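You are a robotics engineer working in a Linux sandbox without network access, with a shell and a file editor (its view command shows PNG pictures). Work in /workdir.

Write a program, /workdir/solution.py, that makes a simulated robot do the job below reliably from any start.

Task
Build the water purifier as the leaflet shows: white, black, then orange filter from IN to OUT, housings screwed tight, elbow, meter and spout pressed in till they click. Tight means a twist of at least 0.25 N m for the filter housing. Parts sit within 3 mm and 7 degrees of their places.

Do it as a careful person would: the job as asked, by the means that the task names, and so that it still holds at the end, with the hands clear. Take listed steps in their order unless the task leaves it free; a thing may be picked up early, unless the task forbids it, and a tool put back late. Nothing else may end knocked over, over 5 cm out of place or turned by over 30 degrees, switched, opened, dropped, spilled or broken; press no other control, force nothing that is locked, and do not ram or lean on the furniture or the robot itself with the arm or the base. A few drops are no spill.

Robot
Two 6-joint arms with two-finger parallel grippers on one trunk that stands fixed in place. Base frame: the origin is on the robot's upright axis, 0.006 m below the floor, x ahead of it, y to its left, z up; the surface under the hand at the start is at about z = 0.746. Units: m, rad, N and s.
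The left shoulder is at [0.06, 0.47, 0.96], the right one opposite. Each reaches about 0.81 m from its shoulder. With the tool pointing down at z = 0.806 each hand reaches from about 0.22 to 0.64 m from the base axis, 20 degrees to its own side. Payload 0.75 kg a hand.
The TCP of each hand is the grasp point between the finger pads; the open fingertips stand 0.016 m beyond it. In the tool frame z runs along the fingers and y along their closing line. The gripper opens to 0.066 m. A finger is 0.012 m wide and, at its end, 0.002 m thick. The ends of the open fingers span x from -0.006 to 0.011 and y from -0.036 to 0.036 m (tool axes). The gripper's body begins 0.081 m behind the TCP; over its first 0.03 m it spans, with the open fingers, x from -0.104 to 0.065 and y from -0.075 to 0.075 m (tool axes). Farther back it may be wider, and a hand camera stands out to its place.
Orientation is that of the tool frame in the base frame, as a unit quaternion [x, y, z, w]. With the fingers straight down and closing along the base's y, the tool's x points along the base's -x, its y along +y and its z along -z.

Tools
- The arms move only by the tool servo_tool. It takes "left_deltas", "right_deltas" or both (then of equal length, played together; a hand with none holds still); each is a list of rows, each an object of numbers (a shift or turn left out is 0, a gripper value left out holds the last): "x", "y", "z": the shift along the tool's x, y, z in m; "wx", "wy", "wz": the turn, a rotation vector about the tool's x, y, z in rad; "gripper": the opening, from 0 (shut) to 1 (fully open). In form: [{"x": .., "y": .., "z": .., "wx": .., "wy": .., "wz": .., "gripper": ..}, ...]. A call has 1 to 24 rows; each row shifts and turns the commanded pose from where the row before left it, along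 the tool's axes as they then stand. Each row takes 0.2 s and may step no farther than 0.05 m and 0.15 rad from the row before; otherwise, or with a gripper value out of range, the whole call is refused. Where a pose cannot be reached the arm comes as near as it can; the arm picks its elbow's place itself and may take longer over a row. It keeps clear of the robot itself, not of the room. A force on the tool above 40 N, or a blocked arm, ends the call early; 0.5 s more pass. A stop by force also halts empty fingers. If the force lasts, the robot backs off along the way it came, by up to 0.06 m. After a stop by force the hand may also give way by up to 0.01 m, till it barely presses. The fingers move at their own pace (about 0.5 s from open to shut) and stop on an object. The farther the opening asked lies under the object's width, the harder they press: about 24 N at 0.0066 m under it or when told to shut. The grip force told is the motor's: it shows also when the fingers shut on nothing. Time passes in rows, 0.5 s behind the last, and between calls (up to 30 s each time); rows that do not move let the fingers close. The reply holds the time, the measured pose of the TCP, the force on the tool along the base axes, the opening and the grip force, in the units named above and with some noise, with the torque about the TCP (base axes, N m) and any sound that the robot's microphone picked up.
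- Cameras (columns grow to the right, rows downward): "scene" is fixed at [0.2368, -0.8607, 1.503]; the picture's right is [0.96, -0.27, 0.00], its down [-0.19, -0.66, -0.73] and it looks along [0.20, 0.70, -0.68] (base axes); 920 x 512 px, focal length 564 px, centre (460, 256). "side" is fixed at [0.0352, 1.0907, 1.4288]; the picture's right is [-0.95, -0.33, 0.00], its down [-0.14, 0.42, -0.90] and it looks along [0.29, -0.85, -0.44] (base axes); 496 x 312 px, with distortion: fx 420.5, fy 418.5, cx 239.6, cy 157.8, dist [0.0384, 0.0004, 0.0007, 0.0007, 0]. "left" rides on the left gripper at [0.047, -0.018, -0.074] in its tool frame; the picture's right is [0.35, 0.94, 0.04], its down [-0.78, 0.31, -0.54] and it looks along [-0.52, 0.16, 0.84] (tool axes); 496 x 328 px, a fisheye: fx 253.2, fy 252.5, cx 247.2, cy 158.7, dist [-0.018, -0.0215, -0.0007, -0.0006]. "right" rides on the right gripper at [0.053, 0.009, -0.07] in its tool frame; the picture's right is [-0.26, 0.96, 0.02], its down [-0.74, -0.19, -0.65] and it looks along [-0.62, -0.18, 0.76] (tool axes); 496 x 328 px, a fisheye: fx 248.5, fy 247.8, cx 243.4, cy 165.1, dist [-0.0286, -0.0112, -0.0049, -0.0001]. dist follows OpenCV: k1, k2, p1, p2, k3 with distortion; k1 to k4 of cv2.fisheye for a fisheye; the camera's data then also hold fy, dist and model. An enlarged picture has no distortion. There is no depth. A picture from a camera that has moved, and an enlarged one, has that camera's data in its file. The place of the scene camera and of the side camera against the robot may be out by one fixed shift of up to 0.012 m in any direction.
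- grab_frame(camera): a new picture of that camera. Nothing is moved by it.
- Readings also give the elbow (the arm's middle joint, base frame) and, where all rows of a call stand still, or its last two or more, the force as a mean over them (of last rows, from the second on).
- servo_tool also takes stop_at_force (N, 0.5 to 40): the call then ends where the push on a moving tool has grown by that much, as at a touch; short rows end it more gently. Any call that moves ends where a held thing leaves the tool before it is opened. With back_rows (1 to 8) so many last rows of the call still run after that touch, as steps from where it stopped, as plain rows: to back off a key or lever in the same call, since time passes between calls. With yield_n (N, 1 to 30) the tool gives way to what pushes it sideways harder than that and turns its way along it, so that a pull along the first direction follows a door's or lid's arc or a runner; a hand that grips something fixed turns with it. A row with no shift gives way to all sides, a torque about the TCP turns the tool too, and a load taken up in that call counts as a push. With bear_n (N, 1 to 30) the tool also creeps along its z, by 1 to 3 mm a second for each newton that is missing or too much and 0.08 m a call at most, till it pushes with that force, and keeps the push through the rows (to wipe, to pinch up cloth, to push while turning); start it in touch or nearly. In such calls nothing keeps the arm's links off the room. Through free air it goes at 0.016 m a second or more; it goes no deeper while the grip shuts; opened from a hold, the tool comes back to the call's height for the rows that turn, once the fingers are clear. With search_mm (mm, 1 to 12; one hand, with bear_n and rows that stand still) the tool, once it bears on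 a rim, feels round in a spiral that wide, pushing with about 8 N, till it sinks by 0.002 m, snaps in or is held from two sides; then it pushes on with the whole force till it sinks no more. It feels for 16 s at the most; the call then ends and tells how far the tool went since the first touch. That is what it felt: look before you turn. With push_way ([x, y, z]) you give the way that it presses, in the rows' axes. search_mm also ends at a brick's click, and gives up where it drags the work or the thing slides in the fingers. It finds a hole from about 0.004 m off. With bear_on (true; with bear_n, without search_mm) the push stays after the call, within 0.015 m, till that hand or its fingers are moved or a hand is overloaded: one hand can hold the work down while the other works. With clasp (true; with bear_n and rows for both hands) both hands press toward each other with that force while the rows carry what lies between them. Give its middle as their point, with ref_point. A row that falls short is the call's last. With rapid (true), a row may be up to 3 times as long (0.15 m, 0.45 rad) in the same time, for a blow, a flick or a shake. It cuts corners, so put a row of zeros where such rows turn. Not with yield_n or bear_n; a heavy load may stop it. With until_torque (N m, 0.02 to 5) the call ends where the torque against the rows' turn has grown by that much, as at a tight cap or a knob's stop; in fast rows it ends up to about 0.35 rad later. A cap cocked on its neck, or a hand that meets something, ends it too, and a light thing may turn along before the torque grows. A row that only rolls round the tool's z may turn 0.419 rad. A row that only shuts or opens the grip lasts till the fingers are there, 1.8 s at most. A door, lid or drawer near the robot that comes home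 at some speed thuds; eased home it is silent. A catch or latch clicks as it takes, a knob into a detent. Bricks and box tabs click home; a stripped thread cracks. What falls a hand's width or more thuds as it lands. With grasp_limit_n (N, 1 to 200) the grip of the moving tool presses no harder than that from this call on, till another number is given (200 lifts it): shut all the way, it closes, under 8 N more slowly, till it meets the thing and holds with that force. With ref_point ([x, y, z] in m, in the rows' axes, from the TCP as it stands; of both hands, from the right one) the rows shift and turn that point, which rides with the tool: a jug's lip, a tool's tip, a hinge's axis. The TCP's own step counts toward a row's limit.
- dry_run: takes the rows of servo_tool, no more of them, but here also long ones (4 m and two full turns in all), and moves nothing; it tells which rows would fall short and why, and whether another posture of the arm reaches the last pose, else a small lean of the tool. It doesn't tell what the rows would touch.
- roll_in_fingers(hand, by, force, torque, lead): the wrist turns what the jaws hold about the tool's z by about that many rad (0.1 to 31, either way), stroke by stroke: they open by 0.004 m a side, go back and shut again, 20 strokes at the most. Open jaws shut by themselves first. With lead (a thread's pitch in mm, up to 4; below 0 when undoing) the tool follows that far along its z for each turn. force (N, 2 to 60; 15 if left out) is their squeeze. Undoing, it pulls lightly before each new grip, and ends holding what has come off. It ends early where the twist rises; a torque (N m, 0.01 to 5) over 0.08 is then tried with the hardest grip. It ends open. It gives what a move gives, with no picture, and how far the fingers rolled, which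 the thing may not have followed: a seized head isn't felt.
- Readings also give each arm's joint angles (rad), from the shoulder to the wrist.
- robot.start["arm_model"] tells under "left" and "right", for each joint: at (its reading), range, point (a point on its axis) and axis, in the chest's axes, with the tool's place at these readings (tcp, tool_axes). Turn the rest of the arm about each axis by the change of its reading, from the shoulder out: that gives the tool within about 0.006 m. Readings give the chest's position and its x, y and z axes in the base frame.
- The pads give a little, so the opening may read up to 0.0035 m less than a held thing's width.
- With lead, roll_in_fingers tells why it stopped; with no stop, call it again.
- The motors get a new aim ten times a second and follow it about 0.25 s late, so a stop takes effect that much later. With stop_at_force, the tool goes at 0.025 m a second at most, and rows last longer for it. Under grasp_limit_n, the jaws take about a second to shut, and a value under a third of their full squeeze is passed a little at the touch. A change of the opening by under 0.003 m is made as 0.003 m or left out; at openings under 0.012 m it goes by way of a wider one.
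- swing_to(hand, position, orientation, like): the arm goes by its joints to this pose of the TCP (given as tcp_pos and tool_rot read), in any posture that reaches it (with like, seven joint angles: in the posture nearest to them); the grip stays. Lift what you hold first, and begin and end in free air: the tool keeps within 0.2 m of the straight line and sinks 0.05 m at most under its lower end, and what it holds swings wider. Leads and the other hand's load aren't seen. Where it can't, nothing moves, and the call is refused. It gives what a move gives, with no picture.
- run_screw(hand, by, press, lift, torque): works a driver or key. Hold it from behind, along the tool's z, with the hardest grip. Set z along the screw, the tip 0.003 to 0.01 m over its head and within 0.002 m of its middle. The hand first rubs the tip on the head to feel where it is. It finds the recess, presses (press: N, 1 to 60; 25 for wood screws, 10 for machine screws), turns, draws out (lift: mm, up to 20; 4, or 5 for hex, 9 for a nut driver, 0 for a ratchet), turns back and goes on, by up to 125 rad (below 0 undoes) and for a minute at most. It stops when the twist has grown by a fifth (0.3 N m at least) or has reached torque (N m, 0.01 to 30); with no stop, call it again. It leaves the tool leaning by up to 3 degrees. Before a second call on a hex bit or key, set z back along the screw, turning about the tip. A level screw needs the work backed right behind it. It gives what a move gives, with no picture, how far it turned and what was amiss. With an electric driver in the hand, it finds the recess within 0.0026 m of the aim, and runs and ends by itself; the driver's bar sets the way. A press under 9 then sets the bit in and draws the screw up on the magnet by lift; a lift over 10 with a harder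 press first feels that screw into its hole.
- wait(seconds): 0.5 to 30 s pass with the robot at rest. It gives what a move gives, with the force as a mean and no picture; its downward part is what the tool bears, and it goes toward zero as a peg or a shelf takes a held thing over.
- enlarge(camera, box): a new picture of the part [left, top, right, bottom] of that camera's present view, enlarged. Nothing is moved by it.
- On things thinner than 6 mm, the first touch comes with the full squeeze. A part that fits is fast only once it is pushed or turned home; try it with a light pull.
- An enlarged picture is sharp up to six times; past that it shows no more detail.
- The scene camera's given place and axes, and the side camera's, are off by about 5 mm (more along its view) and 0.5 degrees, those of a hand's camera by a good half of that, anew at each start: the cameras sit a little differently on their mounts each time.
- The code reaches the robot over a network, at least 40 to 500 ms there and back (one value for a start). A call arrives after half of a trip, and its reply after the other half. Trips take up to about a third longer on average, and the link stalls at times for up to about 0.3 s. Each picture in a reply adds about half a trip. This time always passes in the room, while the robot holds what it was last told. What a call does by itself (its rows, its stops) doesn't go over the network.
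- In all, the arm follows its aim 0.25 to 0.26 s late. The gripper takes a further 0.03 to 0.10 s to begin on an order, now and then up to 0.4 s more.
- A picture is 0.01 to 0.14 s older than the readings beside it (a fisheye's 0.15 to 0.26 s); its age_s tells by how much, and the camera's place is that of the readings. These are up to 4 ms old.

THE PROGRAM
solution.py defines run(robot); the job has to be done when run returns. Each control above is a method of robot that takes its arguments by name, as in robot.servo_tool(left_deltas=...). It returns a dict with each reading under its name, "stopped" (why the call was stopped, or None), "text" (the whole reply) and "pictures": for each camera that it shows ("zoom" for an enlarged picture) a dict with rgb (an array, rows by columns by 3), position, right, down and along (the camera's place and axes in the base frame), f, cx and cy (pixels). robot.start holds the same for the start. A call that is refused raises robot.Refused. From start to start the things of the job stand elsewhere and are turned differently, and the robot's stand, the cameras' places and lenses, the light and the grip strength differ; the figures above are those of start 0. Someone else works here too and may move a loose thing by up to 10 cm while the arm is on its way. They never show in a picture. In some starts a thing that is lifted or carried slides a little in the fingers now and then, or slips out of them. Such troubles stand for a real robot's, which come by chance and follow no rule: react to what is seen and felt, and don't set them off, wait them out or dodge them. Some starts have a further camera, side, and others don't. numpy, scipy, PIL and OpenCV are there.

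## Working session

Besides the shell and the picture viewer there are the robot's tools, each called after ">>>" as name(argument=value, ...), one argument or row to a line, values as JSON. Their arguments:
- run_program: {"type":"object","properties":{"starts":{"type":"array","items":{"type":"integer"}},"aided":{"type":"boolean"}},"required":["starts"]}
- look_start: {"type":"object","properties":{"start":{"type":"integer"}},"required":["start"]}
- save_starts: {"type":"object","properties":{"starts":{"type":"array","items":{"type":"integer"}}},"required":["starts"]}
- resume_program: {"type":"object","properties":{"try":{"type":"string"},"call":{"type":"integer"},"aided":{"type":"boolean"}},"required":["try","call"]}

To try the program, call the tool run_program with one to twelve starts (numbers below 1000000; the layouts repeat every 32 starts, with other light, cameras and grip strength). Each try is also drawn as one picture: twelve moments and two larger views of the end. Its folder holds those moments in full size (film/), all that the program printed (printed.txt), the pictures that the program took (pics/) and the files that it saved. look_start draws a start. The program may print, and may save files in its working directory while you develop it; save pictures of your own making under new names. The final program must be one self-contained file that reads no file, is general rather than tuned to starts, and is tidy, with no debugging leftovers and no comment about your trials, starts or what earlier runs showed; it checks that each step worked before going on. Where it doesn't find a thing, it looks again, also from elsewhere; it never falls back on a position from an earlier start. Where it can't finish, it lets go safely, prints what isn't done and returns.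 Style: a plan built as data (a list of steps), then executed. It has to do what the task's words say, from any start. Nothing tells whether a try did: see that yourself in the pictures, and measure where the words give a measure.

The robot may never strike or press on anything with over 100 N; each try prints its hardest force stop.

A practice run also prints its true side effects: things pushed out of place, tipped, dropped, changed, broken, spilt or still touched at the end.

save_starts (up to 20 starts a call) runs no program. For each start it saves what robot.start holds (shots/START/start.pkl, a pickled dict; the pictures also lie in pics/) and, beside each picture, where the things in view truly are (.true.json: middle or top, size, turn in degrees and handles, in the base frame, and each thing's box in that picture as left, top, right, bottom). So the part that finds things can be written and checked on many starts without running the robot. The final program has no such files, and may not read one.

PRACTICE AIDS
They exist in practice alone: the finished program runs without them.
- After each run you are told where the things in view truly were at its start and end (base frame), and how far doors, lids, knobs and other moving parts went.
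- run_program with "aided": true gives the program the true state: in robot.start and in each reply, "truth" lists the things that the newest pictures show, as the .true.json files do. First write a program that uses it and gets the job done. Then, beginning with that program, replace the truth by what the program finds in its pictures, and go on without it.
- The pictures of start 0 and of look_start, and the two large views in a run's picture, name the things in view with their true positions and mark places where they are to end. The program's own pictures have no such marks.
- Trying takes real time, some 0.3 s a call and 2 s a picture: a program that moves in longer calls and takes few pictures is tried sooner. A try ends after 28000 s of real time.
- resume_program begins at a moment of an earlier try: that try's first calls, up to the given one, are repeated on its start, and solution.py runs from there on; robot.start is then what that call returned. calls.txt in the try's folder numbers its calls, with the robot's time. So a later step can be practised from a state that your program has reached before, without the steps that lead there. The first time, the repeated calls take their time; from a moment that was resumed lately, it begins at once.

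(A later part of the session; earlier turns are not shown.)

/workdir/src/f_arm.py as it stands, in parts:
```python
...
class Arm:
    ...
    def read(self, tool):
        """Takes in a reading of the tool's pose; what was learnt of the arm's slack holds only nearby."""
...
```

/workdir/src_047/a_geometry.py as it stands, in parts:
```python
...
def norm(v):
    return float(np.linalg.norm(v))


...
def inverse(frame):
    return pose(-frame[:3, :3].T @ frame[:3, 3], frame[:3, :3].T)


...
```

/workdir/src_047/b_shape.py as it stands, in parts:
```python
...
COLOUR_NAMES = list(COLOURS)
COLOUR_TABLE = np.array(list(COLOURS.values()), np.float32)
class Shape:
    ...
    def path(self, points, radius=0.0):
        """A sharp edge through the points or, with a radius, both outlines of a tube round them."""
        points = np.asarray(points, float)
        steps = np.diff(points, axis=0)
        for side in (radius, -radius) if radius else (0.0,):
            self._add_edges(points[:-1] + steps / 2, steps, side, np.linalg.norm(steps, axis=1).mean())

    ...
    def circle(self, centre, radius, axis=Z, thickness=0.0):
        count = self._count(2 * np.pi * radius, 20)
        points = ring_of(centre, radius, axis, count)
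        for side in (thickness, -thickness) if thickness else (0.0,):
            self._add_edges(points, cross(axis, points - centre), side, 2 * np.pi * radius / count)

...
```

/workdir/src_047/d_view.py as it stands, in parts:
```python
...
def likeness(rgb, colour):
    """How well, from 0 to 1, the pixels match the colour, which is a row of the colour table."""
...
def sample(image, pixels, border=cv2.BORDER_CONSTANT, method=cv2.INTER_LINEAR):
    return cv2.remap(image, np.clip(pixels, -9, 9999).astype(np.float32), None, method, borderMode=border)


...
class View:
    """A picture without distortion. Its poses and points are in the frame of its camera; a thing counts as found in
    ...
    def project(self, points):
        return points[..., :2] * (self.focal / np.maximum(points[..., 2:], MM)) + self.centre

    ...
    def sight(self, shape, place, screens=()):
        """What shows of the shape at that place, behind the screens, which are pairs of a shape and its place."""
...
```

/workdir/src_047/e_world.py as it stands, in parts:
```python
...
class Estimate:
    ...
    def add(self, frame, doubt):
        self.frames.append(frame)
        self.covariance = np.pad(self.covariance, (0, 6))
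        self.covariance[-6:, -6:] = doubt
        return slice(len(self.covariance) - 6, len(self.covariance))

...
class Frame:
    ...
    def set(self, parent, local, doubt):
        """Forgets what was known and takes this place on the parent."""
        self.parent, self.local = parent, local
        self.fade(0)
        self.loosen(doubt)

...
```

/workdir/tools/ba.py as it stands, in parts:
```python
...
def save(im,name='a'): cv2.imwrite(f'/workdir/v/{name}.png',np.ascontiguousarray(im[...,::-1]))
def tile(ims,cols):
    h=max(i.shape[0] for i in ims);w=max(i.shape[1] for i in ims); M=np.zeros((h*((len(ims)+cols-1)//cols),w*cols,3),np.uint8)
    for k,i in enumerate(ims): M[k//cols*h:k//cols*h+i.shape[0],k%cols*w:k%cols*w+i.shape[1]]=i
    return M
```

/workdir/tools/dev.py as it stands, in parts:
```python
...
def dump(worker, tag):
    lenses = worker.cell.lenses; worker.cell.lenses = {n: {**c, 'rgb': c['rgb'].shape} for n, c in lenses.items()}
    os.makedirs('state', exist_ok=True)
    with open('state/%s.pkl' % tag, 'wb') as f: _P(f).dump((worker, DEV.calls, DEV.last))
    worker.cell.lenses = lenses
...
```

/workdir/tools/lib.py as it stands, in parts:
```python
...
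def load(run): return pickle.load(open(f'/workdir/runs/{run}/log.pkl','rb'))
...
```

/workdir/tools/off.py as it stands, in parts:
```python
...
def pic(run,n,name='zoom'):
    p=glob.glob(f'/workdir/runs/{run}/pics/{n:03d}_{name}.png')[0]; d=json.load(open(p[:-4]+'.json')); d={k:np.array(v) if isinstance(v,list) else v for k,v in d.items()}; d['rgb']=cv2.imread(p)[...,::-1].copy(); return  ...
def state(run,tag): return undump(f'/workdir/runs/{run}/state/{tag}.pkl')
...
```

View /workdir/v/a.png

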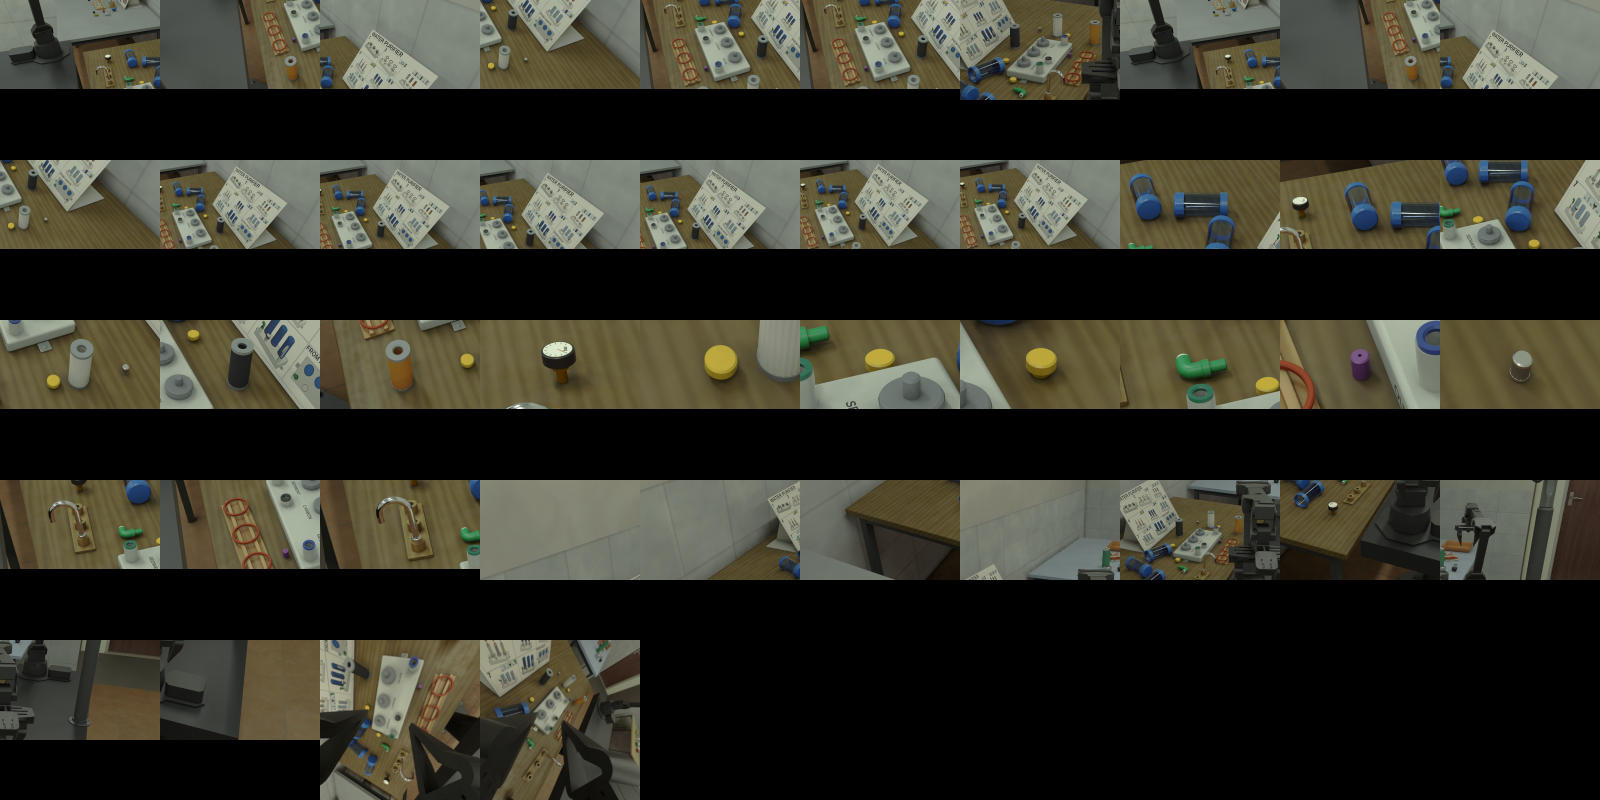

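```bash
cd /workdir && grep -n "COLOUR" src/b_shape.py src/c_models.py | head -20; sed -n 1,45p src/b_shape.py; cat tools/off.py; cat tools/recall.py; cat tools/lib.py
```

```text
src/b_shape.py:5:COLOURS = {
src/b_shape.py:19:COLOUR_NAMES = list(COLOURS)
src/b_shape.py:20:COLOUR_TABLE = np.array(list(COLOURS.values()), np.float32)
src/b_shape.py:36:        extras = np.tile((radius * MM, pitch * MM, COLOUR_NAMES.index(self.colour)), (len(points), 1))
src/b_shape.py:72:            self.spots = np.vstack([self.spots, np.c_[points, np.full(len(points), COLOUR_NAMES.index(self.colour))]])

# ------------------------------------------------------------------------------------------------------ shapes

# log(red / green), log(blue / green), the leeway of each, and the range of log(brightness)
COLOURS = {
    "any": (0.0, 0.0, 99, 99, 0.0, 9.0),
    "white": (0.03, -0.08, 0.17, 0.18, 4.7, 9.0),
    "grey": (0.02, -0.04, 0.14, 0.15, 4.45, 5.45),
    "black": (0.06, -0.08, 0.18, 0.18, 0.0, 4.15),
    "red": (0.72, -0.18, 0.24, 0.17, 4.2, 9.0),
    "orange": (0.36, -0.85, 0.22, 0.38, 3.7, 4.9),
    "brass": (0.38, -1.25, 0.22, 0.6, 3.6, 9.0),
    "yellow": (0.17, -1.0, 0.2, 0.42, 4.45, 9.0),
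    "green": (-0.56, -0.43, 0.36, 0.26, 3.7, 9.0),
    "blue": (-0.42, 0.3, 0.33, 0.24, 3.8, 9.0),
    "purple": (0.38, 0.42, 0.3, 0.35, 3.8, 9.0),
    "wood": (0.13, -0.42, 0.17, 0.25, 4.4, 9.0),
}
COLOUR_NAMES = list(COLOURS)
COLOUR_TABLE = np.array(list(COLOURS.values()), np.float32)


class Shape:
    """The form of a thing, given in mm: its edges, its solids and spots of its colours. A top-lit thing shows its
    colour only where it faces up; elsewhere it mirrors the table or lies in its own shade."""

    def __init__(self, spacing=2.0, top_lit=False):
        self.spacing, self.top_lit = spacing, top_lit
        self.edges = np.zeros((0, 9))
        self.spots = np.zeros((0, 4))
        self.rods = np.zeros((0, 7))
        self.hulls = []
        self.colour = "any"

    def _add_edges(self, points, tangents, radius, pitch):
        extras = np.tile((radius * MM, pitch * MM, COLOUR_NAMES.index(self.colour)), (len(points), 1))
        self.edges = np.vstack([self.edges, np.c_[points * MM, unit(tangents), extras]])

    def _count(self, length, least=1):
        return max(least, int(length / self.spacing + 0.4321))

    def path(self, points, radius=0.0):
        """A sharp edge through the points or, with a radius, both outlines of a tube round them."""
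        points = np.asarray(points, float)
        steps = np.diff(points, axis=0)
import os; os.environ['OMP_NUM_THREADS']='1'; os.environ['OPENBLAS_NUM_THREADS']='1'
os.makedirs('/tmp/off',exist_ok=True); os.chdir('/tmp/off')
exec(open('/workdir/tools/lib.py').read()); exec(compile(open('/workdir/tools/dev.py').read(),'dev.py','exec'))
def pic(run,n,name='zoom'):
    p=glob.glob(f'/workdir/runs/{run}/pics/{n:03d}_{name}.png')[0]; d=json.load(open(p[:-4]+'.json')); d={k:np.array(v) if isinstance(v,list) else v for k,v in d.items()}; d['rgb']=cv2.imread(p)[...,::-1].copy(); return d
def state(run,tag): return undump(f'/workdir/runs/{run}/state/{tag}.pkl')
class Fake:
    Refused=Exception
    def __init__(s,run,n=0): s.run=run; s.files=sorted(glob.glob(f'/workdir/runs/{run}/pics/*_zoom.png')); s.i=n
    def enlarge(s,camera,box): s.i+=1; return {'pictures':{'zoom':pic(s.run,int(os.path.basename(s.files[s.i-1])[:3]))}}
TN={'sealing ring':'ring','filter plug':'plug','inlet strainer':'strainer','flow restrictor':'restrictor','filter housing':'housing','inlet elbow':'elbow','pressure meter':'meter'}
def truth(n):
    out={}
    for f in glob.glob(f'/workdir/shots/{n}/pics/*.true.json'):
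        d=json.load(open(f)); d=d if isinstance(d,list) else d['things']
        for t in d: out[(t['name'],tuple(t['centre']))]=(TN.get(t['name'],t['name']),np.array(t['centre']))
    return list(out.values())
def pic_at(run,call):
    calls=[l.split() for l in open(f'/workdir/runs/{run}/calls.txt')]; k=sum(c[3]=='enlarge' for c in calls[:call]); f=sorted(glob.glob(f'/workdir/runs/{run}/pics/*_zoom.png'),key=lambda p:int(os.path.basename(p).split('_')[0]))
    return pic(run,int(os.path.basename(f[k-1]).split('_')[0]))
def cam_at(run,call):
    l=open(f'/workdir/runs/{run}/calls.txt').readlines()[call-1]; return next(n for n in ('scene','side','left','right') if n in l)
def view_at(c,run,call,name):
    p=pic_at(run,call)
    if name in HANDS: c.arms[name].read(picture_pose(p)@inverse(c.arms[name].mount))
    return View(p,c.cameras[name])
def looks(run,what,lo=0,hi=9999):
    out=[]
    for l in open(f'/workdir/runs/{run}/log.txt'):
        w=l.split()
        if len(w)>4 and w[2]=='see' and what in l and lo<=int(w[0])<=hi: out.append((int(w[0]),w[3]))
    return list(dict.fromkeys(out))
# recall.py runs...: does the rough stage of a hand-camera search keep the true place among those looked at closely?
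exec(open('/workdir/tools/off.py').read())
import collections
dlog=lambda *a:None
ims=[]; tot=collections.defaultdict(list)
for run in sys.argv[1:]:
    moves=pickle.load(open(f'/workdir/runs/{run}/moves.pkl','rb'))
    end=[int(l.split()[0]) for l in open(f'/workdir/runs/{run}/log.txt') if 'STEP 3 ' in l][0]
    panos=[(n,s) for n,s in looks(run,'manifold',0,end) if s in HANDS][::3]
    w=state(run,'s3'); c=w.cell; q0={s:a.joints.read.copy() for s,a in c.arms.items()}
    for n,s in panos:
        for k,a in c.arms.items(): a.joints.read=q0[k]
        c.arms[s].opening=.066; c.arms[s].joints.read=[d for d in moves if d['call']<=n and d['side']==s][-1]['q']
        v=view_at(c,run,n,s)
        for t in c.loose:
            if t.name not in ('meter','plug','strainer','restrictor','elbow') or norm(t.middle-v.camera.pose[:3,3])>.46: continue
            if c.showing(s,apply(t.pose,t.shape.edges[::4,:3]),t)<.95 or not v.shows(apply(inverse(v.camera.pose),t.middle),20): continue
            mid=t.middle; asked=[]; t.parent=None
            old=Cell.try_place; rough=[]
            def tp(s_,view,thing,place,doubt,reach):
                r=old(s_,view,thing,place,doubt,reach)
                if r and not s_.ruled_out(thing,r.place): rough.append(r)
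                return r
            Cell.try_place=tp; c.photo=lambda *a:None
            c.search(s,v,[t],t.kind.downs,(mid+(.05,-.04,0),.22),(0,MANIFOLD_HEIGHT)); Cell.try_place=old
            t.parent=c.table
            rough.sort(key=lambda r:-r.worth)
            ok=[norm(apply(c.table.pose@r.place,t.shape.bounds[0])-mid)<.012 and (t.name=='elbow' or abs(r.place[2,2])>.9) for r in rough]
            rank=ok.index(True) if any(ok) else -1
            tot[t.name].append(rank)
            if rank<0:
                e=inverse(v.camera.pose)@t.pose; f=v.fit(t.shape,e,e,spreads(2,1),(),.003); sg=v.sight(t.shape,e)
                ims.append(draw(v,[(t.shape,e,())],200,'%s %d\ne%.2f c%.2f n%d\ns%.2f cs%.2f'%(run[-7:],n,f.edge_share,f.colour_share,f.count,v.search(sg,np.zeros((1,3)),.002)[0],v.colour_scores(sg,np.zeros((1,3)))[0])))
for k,r in tot.items(): print(k,'%d/%d'%(sum(0<=x<6 for x in r),len(r)),r)
if ims: save(tile(ims,6))
import os; os.environ['OMP_NUM_THREADS']='1'; os.environ['OPENBLAS_NUM_THREADS']='1'
import sys,pickle,time,glob,json
for _f in LIB if 'LIB' in globals() else sorted(glob.glob('/workdir/src/[a-z]_*.py')): exec(compile(open(_f).read(),_f,'exec'))
np.set_printoptions(precision=2,suppress=True,linewidth=200)
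def load(run): return pickle.load(open(f'/workdir/runs/{run}/log.pkl','rb'))
def save(im,name='a'): cv2.imwrite(f'/workdir/v/{name}.png',np.ascontiguousarray(im[...,::-1]))
def tile(ims,cols):
    h=max(i.shape[0] for i in ims);w=max(i.shape[1] for i in ims); M=np.zeros((h*((len(ims)+cols-1)//cols),w*cols,3),np.uint8)
    for k,i in enumerate(ims): M[k//cols*h:k//cols*h+i.shape[0],k%cols*w:k%cols*w+i.shape[1]]=i
    return M
def draw(v,items,size=300,text='',crop=True,rgb=None):
    # items: list of (shape,place,screens)
    ss=[v.sight(*it) for it in items]; px=np.vstack([s.pixels for s in ss]); src=v.image.clip(0,255).astype(np.uint8) if rgb is None else rgb
    if crop and len(px): lo,hi=px.min(0),px.max(0); c=(lo+hi)/2; r=(hi-lo).max()*.6+6; w=h=size
    else: c=v.size/2; r=v.size.max()/2; w=size; h=int(size*v.size[1]/v.size.max())
    k=size/(2*r); off=np.array([w,h])/2-k*c
    im=cv2.warpAffine(src,np.array([[k,0,off[0]],[0,k,off[1]]]),(w,h),flags=cv2.INTER_CUBIC)
    for x,y in np.round(px*k+off).astype(int):
        if 0<=x<w-1 and 0<=y<h: im[y,x]=(255,0,255); im[y,x+1]=(255,255,0)
    for i,t in enumerate(text.split('\n')): cv2.putText(im,t,(2,12+12*i),0,.4,(0,255,255),1)
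    return im
```

```bash
cd /workdir && cat src/c_models.py; sed -n 45,179p src/b_shape.py; ls runs | awk -F_ '{print $1}' | uniq -c | tr '\n' ' '; for d in runs/*; do [ -d $d/pics ] && [ -n "$(ls $d/pics | head -1)" ] && echo -n "${d#runs/} "; done | wc -w; df -h /workdir | tail -1
```

```text
def manifold_shape():
    """Its frame: at the foot of the middle boss, x away from the ports, y toward IN, z up."""
    shape, edge = Shape(3.0), 6.3
    shape.colour = "white"
    corners = [(-96.2, -143.7), (36.2, -143.7), (36.2, 143.7), (-96.2, 143.7)]
    levels = (-edge, edge - 30)
    for level in levels:
        shape.loop([(*corner, level) for corner in corners], edge)
    for corner in corners:
        shape.line((*corner, levels[0]), (*corner, levels[1]), edge)
    shape.hull([np.add((*corner, level), edge * unit(way)) for corner in corners for level in levels
                for way in itertools.product((-1, 0, 1), repeat=3) if any(way)])
    shape.paint([(x, y, 0) for x in (-32, 32) for y in (-130, -45, 45, 130)])
    for (x, y, top), colour in zip(PORTS.values(), ("green", "any", "blue")):
        shape.colour = "white"
        shape.drum(13, 0, top - 4, (x, y, 0), rims=(True, False), painted=False)
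        shape.colour = colour
        shape.drum(12, top - 4, top, (x, y, 0), painted=False)
        shape.circle((x, y, top), 8.2)
        shape.paint(ring_of((x, y, top), 10, Z, 6))
    shape.colour = "grey"
    for y in BOSSES.values():
        shape.drum(24.5, 0, 14, (0, y, 0), painted=False)
        shape.face(22.5, 16, 2, (0, y, 0), painted=0)
        shape.drum(7, 16, 32, (0, y, 0), rims=(False, True), painted=False)
    for end in (1, -1):
        shape.hull(list(itertools.product((-44, -16), (140 * end, 170 * end), (-30, -24))))
    return shape


def ring_shape():
    shape = Shape(3.0)
    shape.colour = "red"
    shape.circle((0, 0, 2.5), 27.3, Z, 2.6)
    centres = ring_of((0, 0, 2.5), 27.3, Z, 16)
    for a, b in zip(centres, np.roll(centres, 1, axis=0)):
        shape.rod(a, b, 2.2)
    shape.paint(centres + 2 * Z)
    return shape


def filter_shape(colour):
    shape = Shape(2.5)
    shape.colour = colour
    shape.drum(19, 6, 89, rims=(False, False))
    shape.colour = "grey"
    for low, end in ((0, 0), (89, 95)):
        shape.drum(19.5, low, low + 6, painted=False)
        shape.circle((0, 0, end), 8.5)
        shape.paint(ring_of((0, 0, end), 14, Z, 6))
    return shape


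def plug_shape():
    shape = Shape(2.0, top_lit=True)
    shape.colour = "yellow"
    shape.face(6.1, 0, 1, axis=-Z)
    shape.drum(7.1, 1, 8.5, rims=(True, False), painted=False)
    shape.drum(12, 8.5, 16)
    shape.rod((0, 0, 16), (0, 0, 17), 11)
    shape.paint(np.vstack([ring_of((0, 0, 17), 7, Z, 6), ring_of((0, 0, 8.5), 9.5, Z, 4)]))
    return shape


def insert_shape(colour, shiny=False):
    shape = Shape(1.5, top_lit=shiny)
    shape.colour = "any" if shiny else colour
    shape.drum(6.1, 1, 17, painted=False)
    shape.colour = colour
    for height in (6, 12):
        shape.paint(ring_of((0, 0, height), 6.1, Z, 10))
    shape.face(5.2, 18, 1)
    shape.face(5.2, 0, 1, axis=-Z)
    return shape


def meter_shape():
    shape = Shape(2.0)
    shape.colour = "brass"
    shape.drum(6, 0, 17, rims=(True, False))
    shape.drum(9.3, 17, 27.2, rims=(True, False), painted=False)
    shape.paint(ring_of((0, 0, 0), 3, Z, 3))
    shape.colour = "black"
    shape.drum(19, 27.2, 40.3)
    shape.paint(ring_of((0, 0, 27.2), 14, Z, 4))
    shape.colour = "white"
    shape.face(16.5, 41.7, 1.4)
    return shape


def bend(radius, height, angle, count):
    angles = np.linspace(0, angle, count)
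    return np.c_[radius * (1 - np.cos(angles)), 0 * angles, height + radius * np.sin(angles)]


def elbow_shape():
    shape = Shape(2.0)
    shape.colour = "green"
    shape.drum(6.1, 0, 16.8, rims=(True, False))
    shape.drum(9.5, 16.8, 23.8)
    shape.drum(8.5, 23.8, 32.2, rims=(False, False))
    shape.pipe(bend(8.5, 32.2, np.pi / 2, 9), 8.5)
    shape.drum(8.5, 8.5, 20.3, (0, 0, 40.7), X, rims=(False, True))
    shape.colour = "white"
    shape.drum(7, 20.3, 24.4, (0, 0, 40.7), X, rims=(False, True))
    return shape


def spout_shape():
    shape = Shape(2.5)
    shape.drum(6, 0, 17, rims=(True, False))
    shape.drum(9.5, 17, 24)
    shape.drum(5.9, 24, 84.1, rims=(False, False))
    shape.pipe(bend(*SPOUT_ARCH, np.pi, 25), 5.9)
    shape.drum(5.9, 69.1, 84.1, (49.8, 0, 0), rims=(True, False))
    return shape


def housing_shape():
    shape = Shape(3.5)
    shape.drum(28.5, 16, 100, rims=(False, False))
    shape.colour = "blue"
    shape.drum(29.4, 0, 16)
    shape.circle((0, 0, 0), 26.4)
    shape.drum(29.3, 100, 120)
    shape.face(26.3, 123, 3)
    return shape


def holder_shape():
    shape = Shape(3.0)
    shape.colour = "wood"
    shape.block((-22, 22), (-85, 85), (0, 5))
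    for y in HOLDER_SOCKETS:
        shape.drum(13, 5, 23, (0, y, 0), painted=False)
        shape.circle((0, y, 23), 6.5)
        shape.paint(ring_of((0, y, 23), 9.5, Z, 4))
    return shape


def rack_shape():
    shape = Shape(5.0)
    shape.colour = "wood"
    shape.block((-30, 30), (-125, 125), (0, 4.5))
    for x in (-14, 14):
        shape.block((x - 3.8, x + 3.8), (-125, 125), (4.5, RACK_HEIGHT))
        shape.paint([(x, y, RACK_HEIGHT) for y in (-90, -45, 0, 45, 90)])
    return shape


def leaflet_shape():
    """The board leans back from its foot, which lies along y."""
    shape, up = Shape(12.0), np.array([np.sin(30 * DEG), 0, np.cos(30 * DEG)])
    shape.colour = "white"
    corners = [y * Y + rise * up + 3 * Z for y, rise in ((-210, 0), (210, 0), (210, 297), (-210, 297))]
    shape.loop(corners)
    shape.hull(corners + [(150, y, 0) for y in (-170, 170)])
    shape.paint([y * Y + rise * up + 4 * Z for y, rise in itertools.product((-202, 202), (20, 100, 180, 280))])
    return shape


def fingers_shape(opening):
    """Both fingers in the tool's frame, at an opening in mm."""
    shape = Shape(1.5)
    shape.colour = "black"
    for side in (1, -1):
        corners = (FINGER + (0, opening / 2, 0)) * (1, side, 1)
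        for a, b in ((0, 1), (1, 4), (2, 5)):
            shape.line(corners[a], corners[b])
        shape.hull(corners)
        shape.paint((np.array([(3, 1.2, 5), (0, 2.2, -5), (6, 2.2, -5)]) + (0, opening / 2, 0)) * (1, side, 1))
    return shape


BOSSES = {"white": 90, "black": 0, "orange": -90}
PORTS = {"IN": (-78, 125, 38), "METER": (-78, 45, 20), "OUT": (-78, -125, 38)}
HOLDER_SOCKETS = (-60, 0, 60)
SOCKET_FLOOR = 7
SPOUT_ARCH = (24.9, 84.1)
RACK_HEIGHT = 13.8
MANIFOLD_HEIGHT, TAB_HEIGHT = 30, 6
# Corners of a finger, with y counted outward from half the opening.
FINGER = np.array([(8.45, 0, 16.3), (-1.55, 0, 16.3), (8.45, 1.4, 16.3), (-1.55, 1.4, 16.3), (-18.3, 4.7, -29.7),
                   (14.5, 15.3, -14.7), (19.6, 7, -40), (19, 26, -40), (-21, 6, -40), (-21, 14, -40)])

# A place for the fingers: the point between the pads (mm), the width there, how far that point lies from the
# fingertips, how much it is disliked, the way that the fingers close (None: any way across the part's axis), and the
# height on the part that fingers from above must not pass.
Grip = namedtuple("Grip", "point width bite cost closing floor", defaults=(0, None, None))
# A kind of thing: what points down as it stands or lies, the likeliest first; the ways in which it may be put down;
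# whether it is round; the poses, in its own frame, in which it looks much the same; and whether it is a thin tube.
Kind = namedtuple("Kind", "shape downs relays grips round twins thin", defaults=((-Z,), (), (), False, (), False))

# A grip that is disliked this much is weak, and serves only to fetch a far part nearer on the table.
WEAK = 6
FILTER_GRIPS = (Grip((0, 0, 83), 38.5, 10), Grip((0, 0, 65), 38, 10, 0.4), Grip((0, 0, 89), 39, -2, WEAK))
HOUSING_GRIPS = (Grip((0, 0, 110), 58.6, 10), Grip((0, 0, 85), 57, 10, 0.2), Grip((0, 0, 110), 58.6, 5, 0.8),
                 Grip((0, 0, 35), 57, 5, 1.2), Grip((0, 0, 9), 58.6, 6, 1.5), Grip((0, 0, 66), 57, -3, WEAK))
PLUG_GRIPS = (Grip((0, 0, 13), 24, 3, floor=9.5), Grip((0, 0, 13), 24, 0, WEAK))
INSERT_GRIPS = (Grip((0, 0, 13.5), 12, 4, floor=8), Grip((0, 0, 13), 12, 0, WEAK))
METER_GRIPS = (Grip((0, 0, 34), 38, 7), Grip((0, 0, 34), 38, -1, WEAK))
ELBOW_GRIPS = (Grip((8, 0, 36.5), 33, 3.5, 0, X), Grip((0, 0, 32), 17, 6, 0, Y), Grip((4.5, 0, 24.6), 49, 3.5, WEAK, Z))
SPOUT_GRIPS = (Grip((0, 0, 33), 11.8, 6, floor=25.5), Grip((0, 0, 50), 11.8, 6, 0.6), Grip((0, 0, 76), 11.8, 8, 1.2))
ELBOW_DOWNS = (Y - 0.05 * Z, -Y - 0.05 * Z)
ELBOW_TWINS = [pose(0.0407 * Z, turn(np.pi * unit(axis))) @ pose(-0.0407 * Z) for axis in (X, Z, X - Z)]
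UPENDED = turn(np.pi * X)
KINDS = {
    "manifold": Kind(manifold_shape()),
    "leaflet": Kind(leaflet_shape()),
    "holder": Kind(holder_shape()),
    "rack": Kind(rack_shape()),
    "ring": Kind(ring_shape(), (-Z,), (-Z,), (Grip((0, 27.3, 2.5), 5, 2.5, floor=0),), True),
    **{f"{colour} filter": Kind(filter_shape(colour), (-Z, X), (-Z,), FILTER_GRIPS, True) for colour in BOSSES},
    "plug": Kind(plug_shape(), (-Z, Z, X - 0.55 * Z, X), (-Z,), PLUG_GRIPS, True, (pose(0.017 * Z, UPENDED),)),
    "housing": Kind(housing_shape(), (X, -Z, Z), (-Z, X), HOUSING_GRIPS, True, (pose(0.123 * Z, UPENDED),)),
    "strainer": Kind(insert_shape("grey", shiny=True), (-Z, X), (-Z,), INSERT_GRIPS, True),
    "restrictor": Kind(insert_shape("purple"), (-Z, X), (-Z,), INSERT_GRIPS, True),
    "meter": Kind(meter_shape(), (-Z, Z, X - 0.48 * Z, X), (-Z,), METER_GRIPS, True),
    "elbow": Kind(elbow_shape(), ELBOW_DOWNS, ELBOW_DOWNS, ELBOW_GRIPS, False, ELBOW_TWINS),
    "spout": Kind(spout_shape(), (Y, -Y), (Y, -Y), SPOUT_GRIPS, thin=True),
}


def resting(shape, down):
    """The pose of a shape that rests on the plane z = 0 with its middle over the origin."""
    rotation = turn_onto(unit(down), -Z)
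    middle = rotation @ shape.bounds[0] * (abs(down[2]) < 1)
    lowest = min([(corners @ rotation[2]).min() for corners, _ in shape.hulls] or [(shape.skin @ rotation[2]).min()])
    return pose((-middle[0], -middle[1], -lowest), rotation)
        steps = np.diff(points, axis=0)
        for side in (radius, -radius) if radius else (0.0,):
            self._add_edges(points[:-1] + steps / 2, steps, side, np.linalg.norm(steps, axis=1).mean())

    def line(self, a, b, radius=0.0):
        self.path(np.linspace(a, b, self._count(norm(np.subtract(a, b))) + 1), radius)

    def loop(self, corners, radius=0.0):
        for a, b in zip(corners, np.roll(corners, 1, axis=0)):
            self.line(a, b, radius)

    def circle(self, centre, radius, axis=Z, thickness=0.0):
        count = self._count(2 * np.pi * radius, 20)
        points = ring_of(centre, radius, axis, count)
        for side in (thickness, -thickness) if thickness else (0.0,):
            self._add_edges(points, cross(axis, points - centre), side, 2 * np.pi * radius / count)

    def rod(self, a, b, radius):
        self.rods = np.vstack([self.rods, np.r_[a, b, radius] * MM])

    def hull(self, corners):
        corners = np.asarray(corners, float) * MM
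        self.hulls.append((corners, np.unique(ConvexHull(corners).equations.round(7), axis=0)))

    def paint(self, points):
        points = np.asarray(points, float) * MM
        if self.colour != "any":
            self.spots = np.vstack([self.spots, np.c_[points, np.full(len(points), COLOUR_NAMES.index(self.colour))]])

    def drum(self, radius, low, high, at=(0, 0, 0), axis=Z, rims=(True, True), painted=True):
        """A cylinder from low to high along the axis."""
        a, b = np.add(at, low * axis), np.add(at, high * axis)
        self.rod(a, b, radius)
        self.line(a, b, radius)
        for end, sharp in zip((a, b), rims):
            if sharp:
                self.circle(end, radius, axis)
        if painted:
            for share in (0.5,) if high - low < 30 else (0.2, 0.5, 0.8):
                self.paint(ring_of(a + share * (b - a), radius, axis, 10))

    def face(self, radius, height, depth, at=(0, 0, 0), axis=Z, painted=0.6):
        """The round face that a chamfer of this depth leaves; it is painted at that share of its radius."""
        centre = np.add(at, height * axis)
        self.rod(centre - depth * axis, centre, radius)
        self.circle(centre, radius, axis)
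        if painted:
            self.paint(ring_of(centre, painted * radius, axis, 6))

    def block(self, x, y, z):
        self.hull(list(itertools.product(x, y, z)))
        outline = [(x[0], y[0]), (x[1], y[0]), (x[1], y[1]), (x[0], y[1])]
        for height in z:
            self.loop([(*corner, height) for corner in outline])

    def pipe(self, points, radius):
        self.path(points, radius)
        for a, b in zip(points[:-1:2], points[2::2]):
            self.rod(a, b, radius - 0.3)

    def bounds(self):
        """The middle and the radius of a ball that holds the shape."""
        points = np.vstack([self.edges[:, :3], self.rods[:, :3], self.rods[:, 3:6]] + [h[0] for h in self.hulls])
        pads = np.zeros(len(points))
        pads[:len(self.edges) + 2 * len(self.rods)] = np.r_[np.abs(self.edges[:, 6]), np.tile(self.rods[:, 6], 2)]
        middle = (points.min(0) + points.max(0)) / 2
        return middle, float((np.linalg.norm(points - middle, axis=1) + pads).max())

    def skin(self):
        """Points all over the round solids."""
        return np.vstack([ring_of(centre, rod[6], unit(rod[3:6] - rod[:3]), 12 if rod[6] > 4 * MM else 4)
                          for rod in self.rods
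                          for centre in np.linspace(rod[:3], rod[3:6], 2 + int(norm(rod[3:6] - rod[:3]) / 0.02))])

    def spot_normals(self):
        spots, ways = self.spots[:, :3], 1.5 * MM * np.eye(3)
        return unit(np.stack([self.distance(spots + way) - self.distance(spots - way) for way in ways], 1))

    def chief_colour(self):
        return np.bincount(self.spots[:, 3].astype(int), minlength=1).argmax()

    def hides(self, points, eye, margin=-0.35 * MM):
        """Which points the solids hide from the eye, all in the shape's frame."""
        rays = eye - points
        hidden = np.zeros(len(points), bool)
        with np.errstate(divide="ignore", invalid="ignore"):
            if len(self.rods):
                starts, spans, radii = self.rods[:, :3], self.rods[:, 3:6] - self.rods[:, :3], self.rods[:, 6]
                axes, lengths = unit(spans), np.linalg.norm(spans, axis=1)
                height, climb = points @ axes.T - (starts * axes).sum(1), rays @ axes.T
                a = (rays ** 2).sum(1)[:, None] - climb ** 2 + 1e-14
                b = (points * rays).sum(1)[:, None] - rays @ starts.T - height * climb
                c = ((points ** 2).sum(1)[:, None] - 2 * points @ starts.T + (starts ** 2).sum(1) - height ** 2
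                     - (radii + margin) ** 2)
                root = np.sqrt(b * b - a * c)
                slack = max(margin, -0.05 * MM)
                foot, top = (-slack - height) / climb, (lengths + slack - height) / climb
                enter = np.maximum(np.maximum((-b - root) / a, np.minimum(foot, top)), 0)
                leave = np.minimum(np.minimum((-b + root) / a, np.maximum(foot, top)), 1)
                hidden |= (enter < leave).any(1)
            for _, planes in self.hulls:
                climb = rays @ planes[:, :3].T
                crossing = (margin - planes[:, 3] - points @ planes[:, :3].T) / climb
                enter = np.where(climb < 0, crossing, 0).max(1)
                leave = np.where(climb >= 0, crossing, 1).min(1)
                hidden |= np.maximum(enter, 0) < np.minimum(leave, 1)
        return hidden

    def outline(self, eye):
        """The edge points as they appear from the eye, in the shape's frame."""
        points, tangents, radii = self.edges[:, :3], self.edges[:, 3:6], self.edges[:, 6:7]
        toward = eye - points
        toward -= tangents * (toward * tangents).sum(1, keepdims=True)
        ratio = np.minimum(np.abs(radii) / (np.linalg.norm(toward, axis=1, keepdims=True) + 1e-9), 1)
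        toward = unit(toward)
        return points + np.abs(radii) * ratio * toward + radii * np.sqrt(1 - ratio ** 2) * cross(tangents, toward)

    def distance(self, points):
        """How far each point lies from the solids, at the least; below zero inside them."""
        gaps = np.full(len(points), np.inf)
        if len(self.rods):
            middles, spans = (self.rods[:, :3] + self.rods[:, 3:6]) / 2, self.rods[:, 3:6] - self.rods[:, :3]
            axes = unit(spans)
            height = points @ axes.T - (middles * axes).sum(1)
            square = (points ** 2).sum(1)[:, None] - 2 * points @ middles.T + (middles ** 2).sum(1) - height ** 2
            out = np.sqrt(np.maximum(square, 0)) - self.rods[:, 6]
            up = np.abs(height) - np.linalg.norm(spans, axis=1) / 2
            gaps = np.where((out > 0) & (up > 0), np.hypot(out, up), np.maximum(out, up)).min(1)
        for _, planes in self.hulls:
            gaps = np.minimum(gaps, (points @ planes[:, :3].T + planes[:, 3]).max(1))
        return gaps
      1 001       4 003       3 004       2 005       2 006       4 007      12 008       1 009       1 010       1 011       1 012       1 013       1 014       1 015       1 016       1 017       2 018       2 019       4 020       6 021      10 022      10 023       2 024       3 025      10 026       6 027       3 028       1 029       5 030       5 031       4 032       6 033       6 034       5 035       1 036       8 037       8 038       8 039       8 040       8 041       8 042      10 043       8 044       6 045       4 046       8 047       8 048       4 050       8 051       8 052       8 053 147
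/dev/vda        252G   20G   62G  24% /
```

```bash
cd /workdir; cat > tools/colours.py <<'EOF'
# colours.py: each part's colour in the fixed cameras' start pictures, over all dev runs
exec(open('/workdir/tools/off.py').read())
rows=[]; seen=set()
for d in sorted(glob.glob('/workdir/runs/0[345]*_start*'),reverse=True):
    run=os.path.basename(d); n=int(run.split('start')[1])
    if n in seen or not os.path.exists(d+'/state/s3.pkl') or not os.path.exists(d+'/pics/000_scene.png'): continue
    try: w=state(run,'s3')
    except Exception as e: continue
    c=w.cell; seen.add(n)
    for k in (1,2,3,4):
      try: v=View(pic(run,k),c.cameras['scene'])
      except Exception: continue
      if norm(pic(run,k)['position']-c.lenses['scene']['position'])>.001: continue
      for t in c.known:
        e=inverse(v.camera.pose)@t.pose
        scr=[(o.shape,inverse(v.camera.pose)@o.pose) for o in c.known if o is not t]
        s=v.sight(t.shape,e,scr)
        if not len(s.spots): continue
        px=sample(v.image,v.project(s.spots)[None])[0]
        for col in set(s.spot_colours): rows.append((n,t.name,COLOUR_NAMES[col],px[s.spot_colours==col]))
pickle.dump(rows,open('/tmp/off/col.pkl','wb')); print(len(seen),len(rows))
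EOF
python tools/colours.py; python - <<'EOF'
import cv2,numpy as np
for n,box in ((32,None),(29,None)):
    im=cv2.imread(f'/workdir/runs/053_start209/pics/{n:03d}_zoom.png')[...,::-1].astype(float); L=np.log(cv2.GaussianBlur(im,(0,0),1)+12)
    rg=L[...,0]-L[...,1]; m=rg>0.5
    print(n,m.sum(),np.median(im[m],0),np.percentile(rg[m],[25,50,75,95]),np.percentile((L[...,2]-L[...,1])[m],[25,50,75]),np.log(np.median(im[m].mean(1))+12))
    w=(im.mean(2)>150)&(abs(rg)<.05); print('white',np.median(im[w],0))
EOF
```

```text
65 299[ WARN:0@0.007] global loadsave.cpp:275 findDecoder imread_('/workdir/runs/053_start209/pics/032_zoom.png'): can't open/read file: check file path/integrity
Traceback (most recent call last):
  File "<stdin>", line 3, in <module>
TypeError: 'NoneType' object is not subscriptable
```

```bash
cd /workdir && ls runs/053_start209/pics | head -30 | tr '\n' ' '; echo; ls runs/053_start209/pics | grep png | sed -n 30,50p | tr '\n' ' '; ls runs/051_start151/pics | grep png | head -12 | tr '\n' ' '
```

```text
000_left.json 000_left.png 000_right.json 000_right.png 000_scene.json 000_scene.png 000_side.json 000_side.png 006_zoom.json 006_zoom.png 007_zoom.json 007_zoom.png 008_zoom.json 008_zoom.png 009_zoom.json 009_zoom.png 010_zoom.json 010_zoom.png 011_zoom.json 011_zoom.png 012_zoom.json 012_zoom.png 013_zoom.json 013_zoom.png 014_zoom.json 014_zoom.png 015_zoom.json 015_zoom.png 017_zoom.json 017_zoom.png 
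033_zoom.png 034_zoom.png 035_zoom.png 036_zoom.png 037_zoom.png 038_zoom.png 039_zoom.png 040_zoom.png 041_zoom.png 042_zoom.png 044_zoom.png 045_zoom.png 046_zoom.png 047_zoom.png 048_zoom.png 049_zoom.png 050_zoom.png 055_zoom.png 059_zoom.png 063_zoom.png 067_zoom.png 000_left.png 000_right.png 000_scene.png 000_side.png 006_zoom.png 007_zoom.png 008_zoom.png 009_zoom.png 010_zoom.png 011_zoom.png 013_zoom.png 014_zoom.png 
```

```bash
cd /workdir && python - <<'EOF'
import re
s=open('tools/colours.py').read()
s=s.replace("for k in (1,2,3,4):","for k in sorted(int(os.path.basename(f).split('_')[0]) for f in glob.glob(d+'/pics/*_zoom.png'))[:4]:")
open('tools/colours.py','w').write(s)
EOF
python tools/colours.py; python - <<'EOF'
import cv2,numpy as np
for n in (35,):
    im=cv2.imread(f'/workdir/runs/053_start209/pics/{n:03d}_zoom.png')[...,::-1].astype(float); L=np.log(cv2.GaussianBlur(im,(0,0),1)+12)
    rg=L[...,0]-L[...,1]; m=rg>0.5
    print(n,m.sum(),np.median(im[m],0),np.percentile(rg[m],[25,50,75,95]),np.percentile((L[...,2]-L[...,1])[m],[25,50,75]),np.log(np.median(im[m].mean(1))+12))
    w=(im.mean(2)>150)&(abs(rg)<.05); print('white',np.median(im[w],0))
EOF
cat > /tmp/off/an.py <<'EOF'
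exec(open('/workdir/tools/lib.py').read())
import collections
rows=pickle.load(open('/tmp/off/col.pkl','rb')); D=collections.defaultdict(lambda:collections.defaultdict(list))
for n,t,c,px in rows: D[t,c][n].append(px)
def f(px): L=np.log(px+12); return np.median(np.c_[L[:,0]-L[:,1],L[:,2]-L[:,1],np.log(px.mean(1)+12)],0)
W={n:f(np.vstack(p)) for n,p in D['manifold','white'].items()}
for (t,c),d in D.items():
    ns=[n for n in d if n in W]; A=np.array([f(np.vstack(d[n])) for n in ns]); w=np.array([W[n] for n in ns])
    lk=np.array([likeness(np.vstack(d[n]),COLOUR_TABLE[COLOUR_NAMES.index(c)]).mean() for n in ns])
    print('%-14s%-7s'%(t,c),len(ns),'med',np.median(A,0),'sd',A.std(0),'sd wb',(A-w).std(0),'lo',A.min(0),'hi',A.max(0),'like',np.sort(lk)[[0,1,2,len(lk)//2]])
EOF
python /tmp/off/an.py
```

```text
65 2308
manifold      green   64 med [-0.52 -0.35  4.71] sd [0.16 0.14 0.14] sd wb [0.15 0.14 0.12] lo [-0.84 -0.74  4.37] hi [-0.02 -0.11  5.01] like [0.07 0.25 0.28 0.81]
manifold      white   64 med [ 0.02 -0.06  5.31] sd [0.05 0.05 0.18] sd wb [0. 0. 0.] lo [-0.12 -0.15  4.34] hi [0.11 0.04 5.57] like [0.25 0.51 0.57 0.97]
holder        wood    64 med [ 0.16 -0.28  4.9 ] sd [0.05 0.06 0.09] sd wb [0.03 0.04 0.14] lo [ 0.04 -0.45  4.7 ] hi [ 0.28 -0.14  5.11] like [0.34 0.41 0.48 0.83]
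housing       blue    64 med [-0.43  0.32  4.61] sd [0.11 0.08 0.13] sd wb [0.09 0.06 0.18] lo [-0.74 -0.07  4.31] hi [-0.05  0.46  4.92] like [0.42 0.43 0.63 0.86]
meter         white   61 med [ 0.01 -0.07  5.41] sd [0.05 0.05 0.24] sd wb [0.02 0.02 0.24] lo [-0.11 -0.16  3.83] hi [0.11 0.03 5.58] like [0.01 0.67 0.85 0.97]
meter         black   63 med [ 0.12 -0.11  3.69] sd [0.07 0.06 0.21] sd wb [0.05 0.05 0.23] lo [-0.   -0.24  3.34] hi [0.24 0.01 4.4 ] like [0.29 0.36 0.36 0.79]
meter         brass   46 med [ 0.45 -0.83  3.77] sd [0.09 0.22 0.16] sd wb [0.08 0.21 0.2 ] lo [ 0.02 -1.19  3.48] hi [0.61 0.01 4.41] like [0.02 0.19 0.2  0.58]
elbow         green   64 med [-0.58 -0.43  4.56] sd [0.09 0.08 0.13] sd wb [0.08 0.07 0.19] lo [-0.75 -0.63  4.02] hi [-0.35 -0.29  4.83] like [0.54 0.58 0.66 0.81]
elbow         white   62 med [-0.01 -0.09  5.14] sd [0.07 0.05 0.13] sd wb [0.05 0.04 0.22] lo [-0.31 -0.22  4.82] hi [0.08 0.02 5.42] like [0.07 0.11 0.43 0.86]
manifold      blue    64 med [-0.31  0.3   4.79] sd [0.15 0.13 0.21] sd wb [0.15 0.12 0.09] lo [-0.63 -0.11  3.86] hi [0.07 0.58 5.07] like [0.05 0.05 0.08 0.83]
rack          wood    64 med [ 0.18 -0.23  4.93] sd [0.06 0.06 0.18] sd wb [0.03 0.05 0.12] lo [ 0.03 -0.37  3.81] hi [ 0.3  -0.11  5.17] like [0.22 0.27 0.27 0.68]
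orange filter grey    63 med [-0.02 -0.01  5.  ] sd [0.05 0.04 0.09] sd wb [0.01 0.01 0.15] lo [-0.14 -0.1   4.79] hi [0.08 0.08 5.24] like [0.32 0.49 0.61 0.94]
orange filter orange  63 med [ 0.35 -0.76  4.53] sd [0.07 0.14 0.11] sd wb [0.05 0.13 0.17] lo [ 0.19 -1.14  4.25] hi [ 0.55 -0.5   4.79] like [0.43 0.55 0.58 0.91]
ring          red     64 med [ 0.63 -0.17  4.68] sd [0.1  0.08 0.16] sd wb [0.09 0.08 0.11] lo [ 0.06 -0.34  3.9 ] hi [ 0.79 -0.01  4.94] like [0.19 0.4  0.46 0.83]
plug          yellow  64 med [ 0.19 -0.81  4.98] sd [0.06 0.13 0.11] sd wb [0.03 0.13 0.16] lo [ 0.06 -1.14  4.83] hi [ 0.31 -0.51  5.29] like [0.26 0.29 0.54 0.89]
strainer      grey    64 med [ 0.01 -0.05  5.03] sd [0.05 0.04 0.19] sd wb [0.02 0.02 0.21] lo [-0.11 -0.17  4.73] hi [0.11 0.08 5.58] like [0.52 0.6  0.62 0.96]
leaflet       white   64 med [ 0.02 -0.08  5.2 ] sd [0.05 0.05 0.11] sd wb [0.01 0.01 0.16] lo [-0.1  -0.17  4.93] hi [0.14 0.03 5.55] like [0.72 0.82 0.84 0.98]
white filter  white   63 med [ 0.04 -0.07  4.97] sd [0.05 0.05 0.15] sd wb [0.02 0.02 0.17] lo [-0.09 -0.16  4.34] hi [0.14 0.04 5.22] like [0.2  0.23 0.76 0.97]
white filter  grey    64 med [-0.01 -0.02  4.99] sd [0.05 0.04 0.18] sd wb [0.02 0.02 0.11] lo [-0.14 -0.12  3.8 ] hi [0.08 0.08 5.28] like [0.27 0.33 0.48 0.94]
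black filter  grey    64 med [-0.01 -0.02  4.99] sd [0.05 0.04 0.18] sd wb [0.02 0.02 0.18] lo [-0.14 -0.1   3.92] hi [0.08 0.08 5.22] like [0.18 0.34 0.49 0.93]
black filter  black   64 med [ 0.05 -0.05  3.8 ] sd [0.05 0.05 0.14] sd wb [0.02 0.02 0.19] lo [-0.07 -0.13  3.44] hi [0.14 0.05 4.39] like [0.64 0.68 0.73 0.94]
restrictor    purple  64 med [0.36 0.39 4.39] sd [0.09 0.09 0.22] sd wb [0.08 0.09 0.2 ] lo [ 0.09 -0.    3.89] hi [0.51 0.54 5.14] like [0.15 0.69 0.71 0.91]
numpy/_core/fromnumeric.py:3860: RuntimeWarning: Mean of empty slice.
  return _methods._mean(a, axis=axis, dtype=dtype,
numpy/_core/_methods.py:136: RuntimeWarning: invalid value encountered in divide
  ret = um.true_divide(
Traceback (most recent call last):
  File "<stdin>", line 5, in <module>
IndexError: index -1 is out of bounds for axis 0 with size 0
```

```bash
cd /workdir && python - <<'EOF'
import cv2,numpy as np
for n in (36,39,55):
    im=cv2.imread(f'/workdir/runs/053_start209/pics/{n:03d}_zoom.png')[...,::-1].astype(float); L=np.log(cv2.GaussianBlur(im,(0,0),1)+12)
    rg=L[...,0]-L[...,1]; m=(rg>0.5)&(L[...,2]<L[...,1])
    if not m.any(): continue
    print(n,m.sum(),np.median(im[m],0),np.percentile(rg[m],[25,50,75,95]),np.percentile((L[...,2]-L[...,1])[m],[25,50,75]),np.log(np.median(im[m].mean(1))+12))
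    w=(im.mean(2)>140)&(abs(rg)<.05); print('white',np.median(im[w],0))
EOF
cat > /tmp/off/an2.py <<'EOF'
exec(open('/tmp/off/an.py').read().split('for (t,c),d in')[0])
keys=[('ring','red'),('plug','yellow'),('orange filter','orange'),('housing','blue'),('elbow','green'),('restrictor','purple'),('meter','brass'),('meter','black'),('holder','wood'),('strainer','grey'),('black filter','grey'),('manifold','white')]
ims=[]
for k in keys:
    im=np.full((330,330,3),255,np.uint8); col=COLOUR_TABLE[COLOUR_NAMES.index(k[1])]; S=200
    P=lambda a:(int(165+S*(a[0]-col[0])),int(165-S*(a[1]-col[1])))
    cv2.ellipse(im,(165,165),(int(S*col[2]),int(S*col[3])),0,0,360,(0,0,0))
    for n,p in D[k].items(): cv2.circle(im,P(f(np.vstack(p))),2,(255,0,0),-1)
    cv2.putText(im,' '.join(k),(3,14),0,.5,(0,0,0)); cv2.rectangle(im,(0,0),(329,329),(150,150,150)); ims.append(im)
save(tile(ims,4))
EOF
python /tmp/off/an2.py
```

```text
36 16503 [135.  66.  41.] [0.61279872 0.62327309 0.69273762 0.82927791] [-0.43780441 -0.38903235 -0.37685503] 4.529008825022528
white [143. 151. 135.]
39 12627 [130.  63.  39.] [0.59769001 0.62921592 0.71729468 0.83237894] [-0.46714976 -0.39178693 -0.37258768] 4.48863636973214
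white [146.  153.5 137. ]
55 1318 [130.  66.  41.] [0.53848892 0.56705157 0.5926747  0.63481314] [-0.41958169 -0.39707287 -0.3814363 ] 4.51085950651685
white [162. 164. 141.]
```

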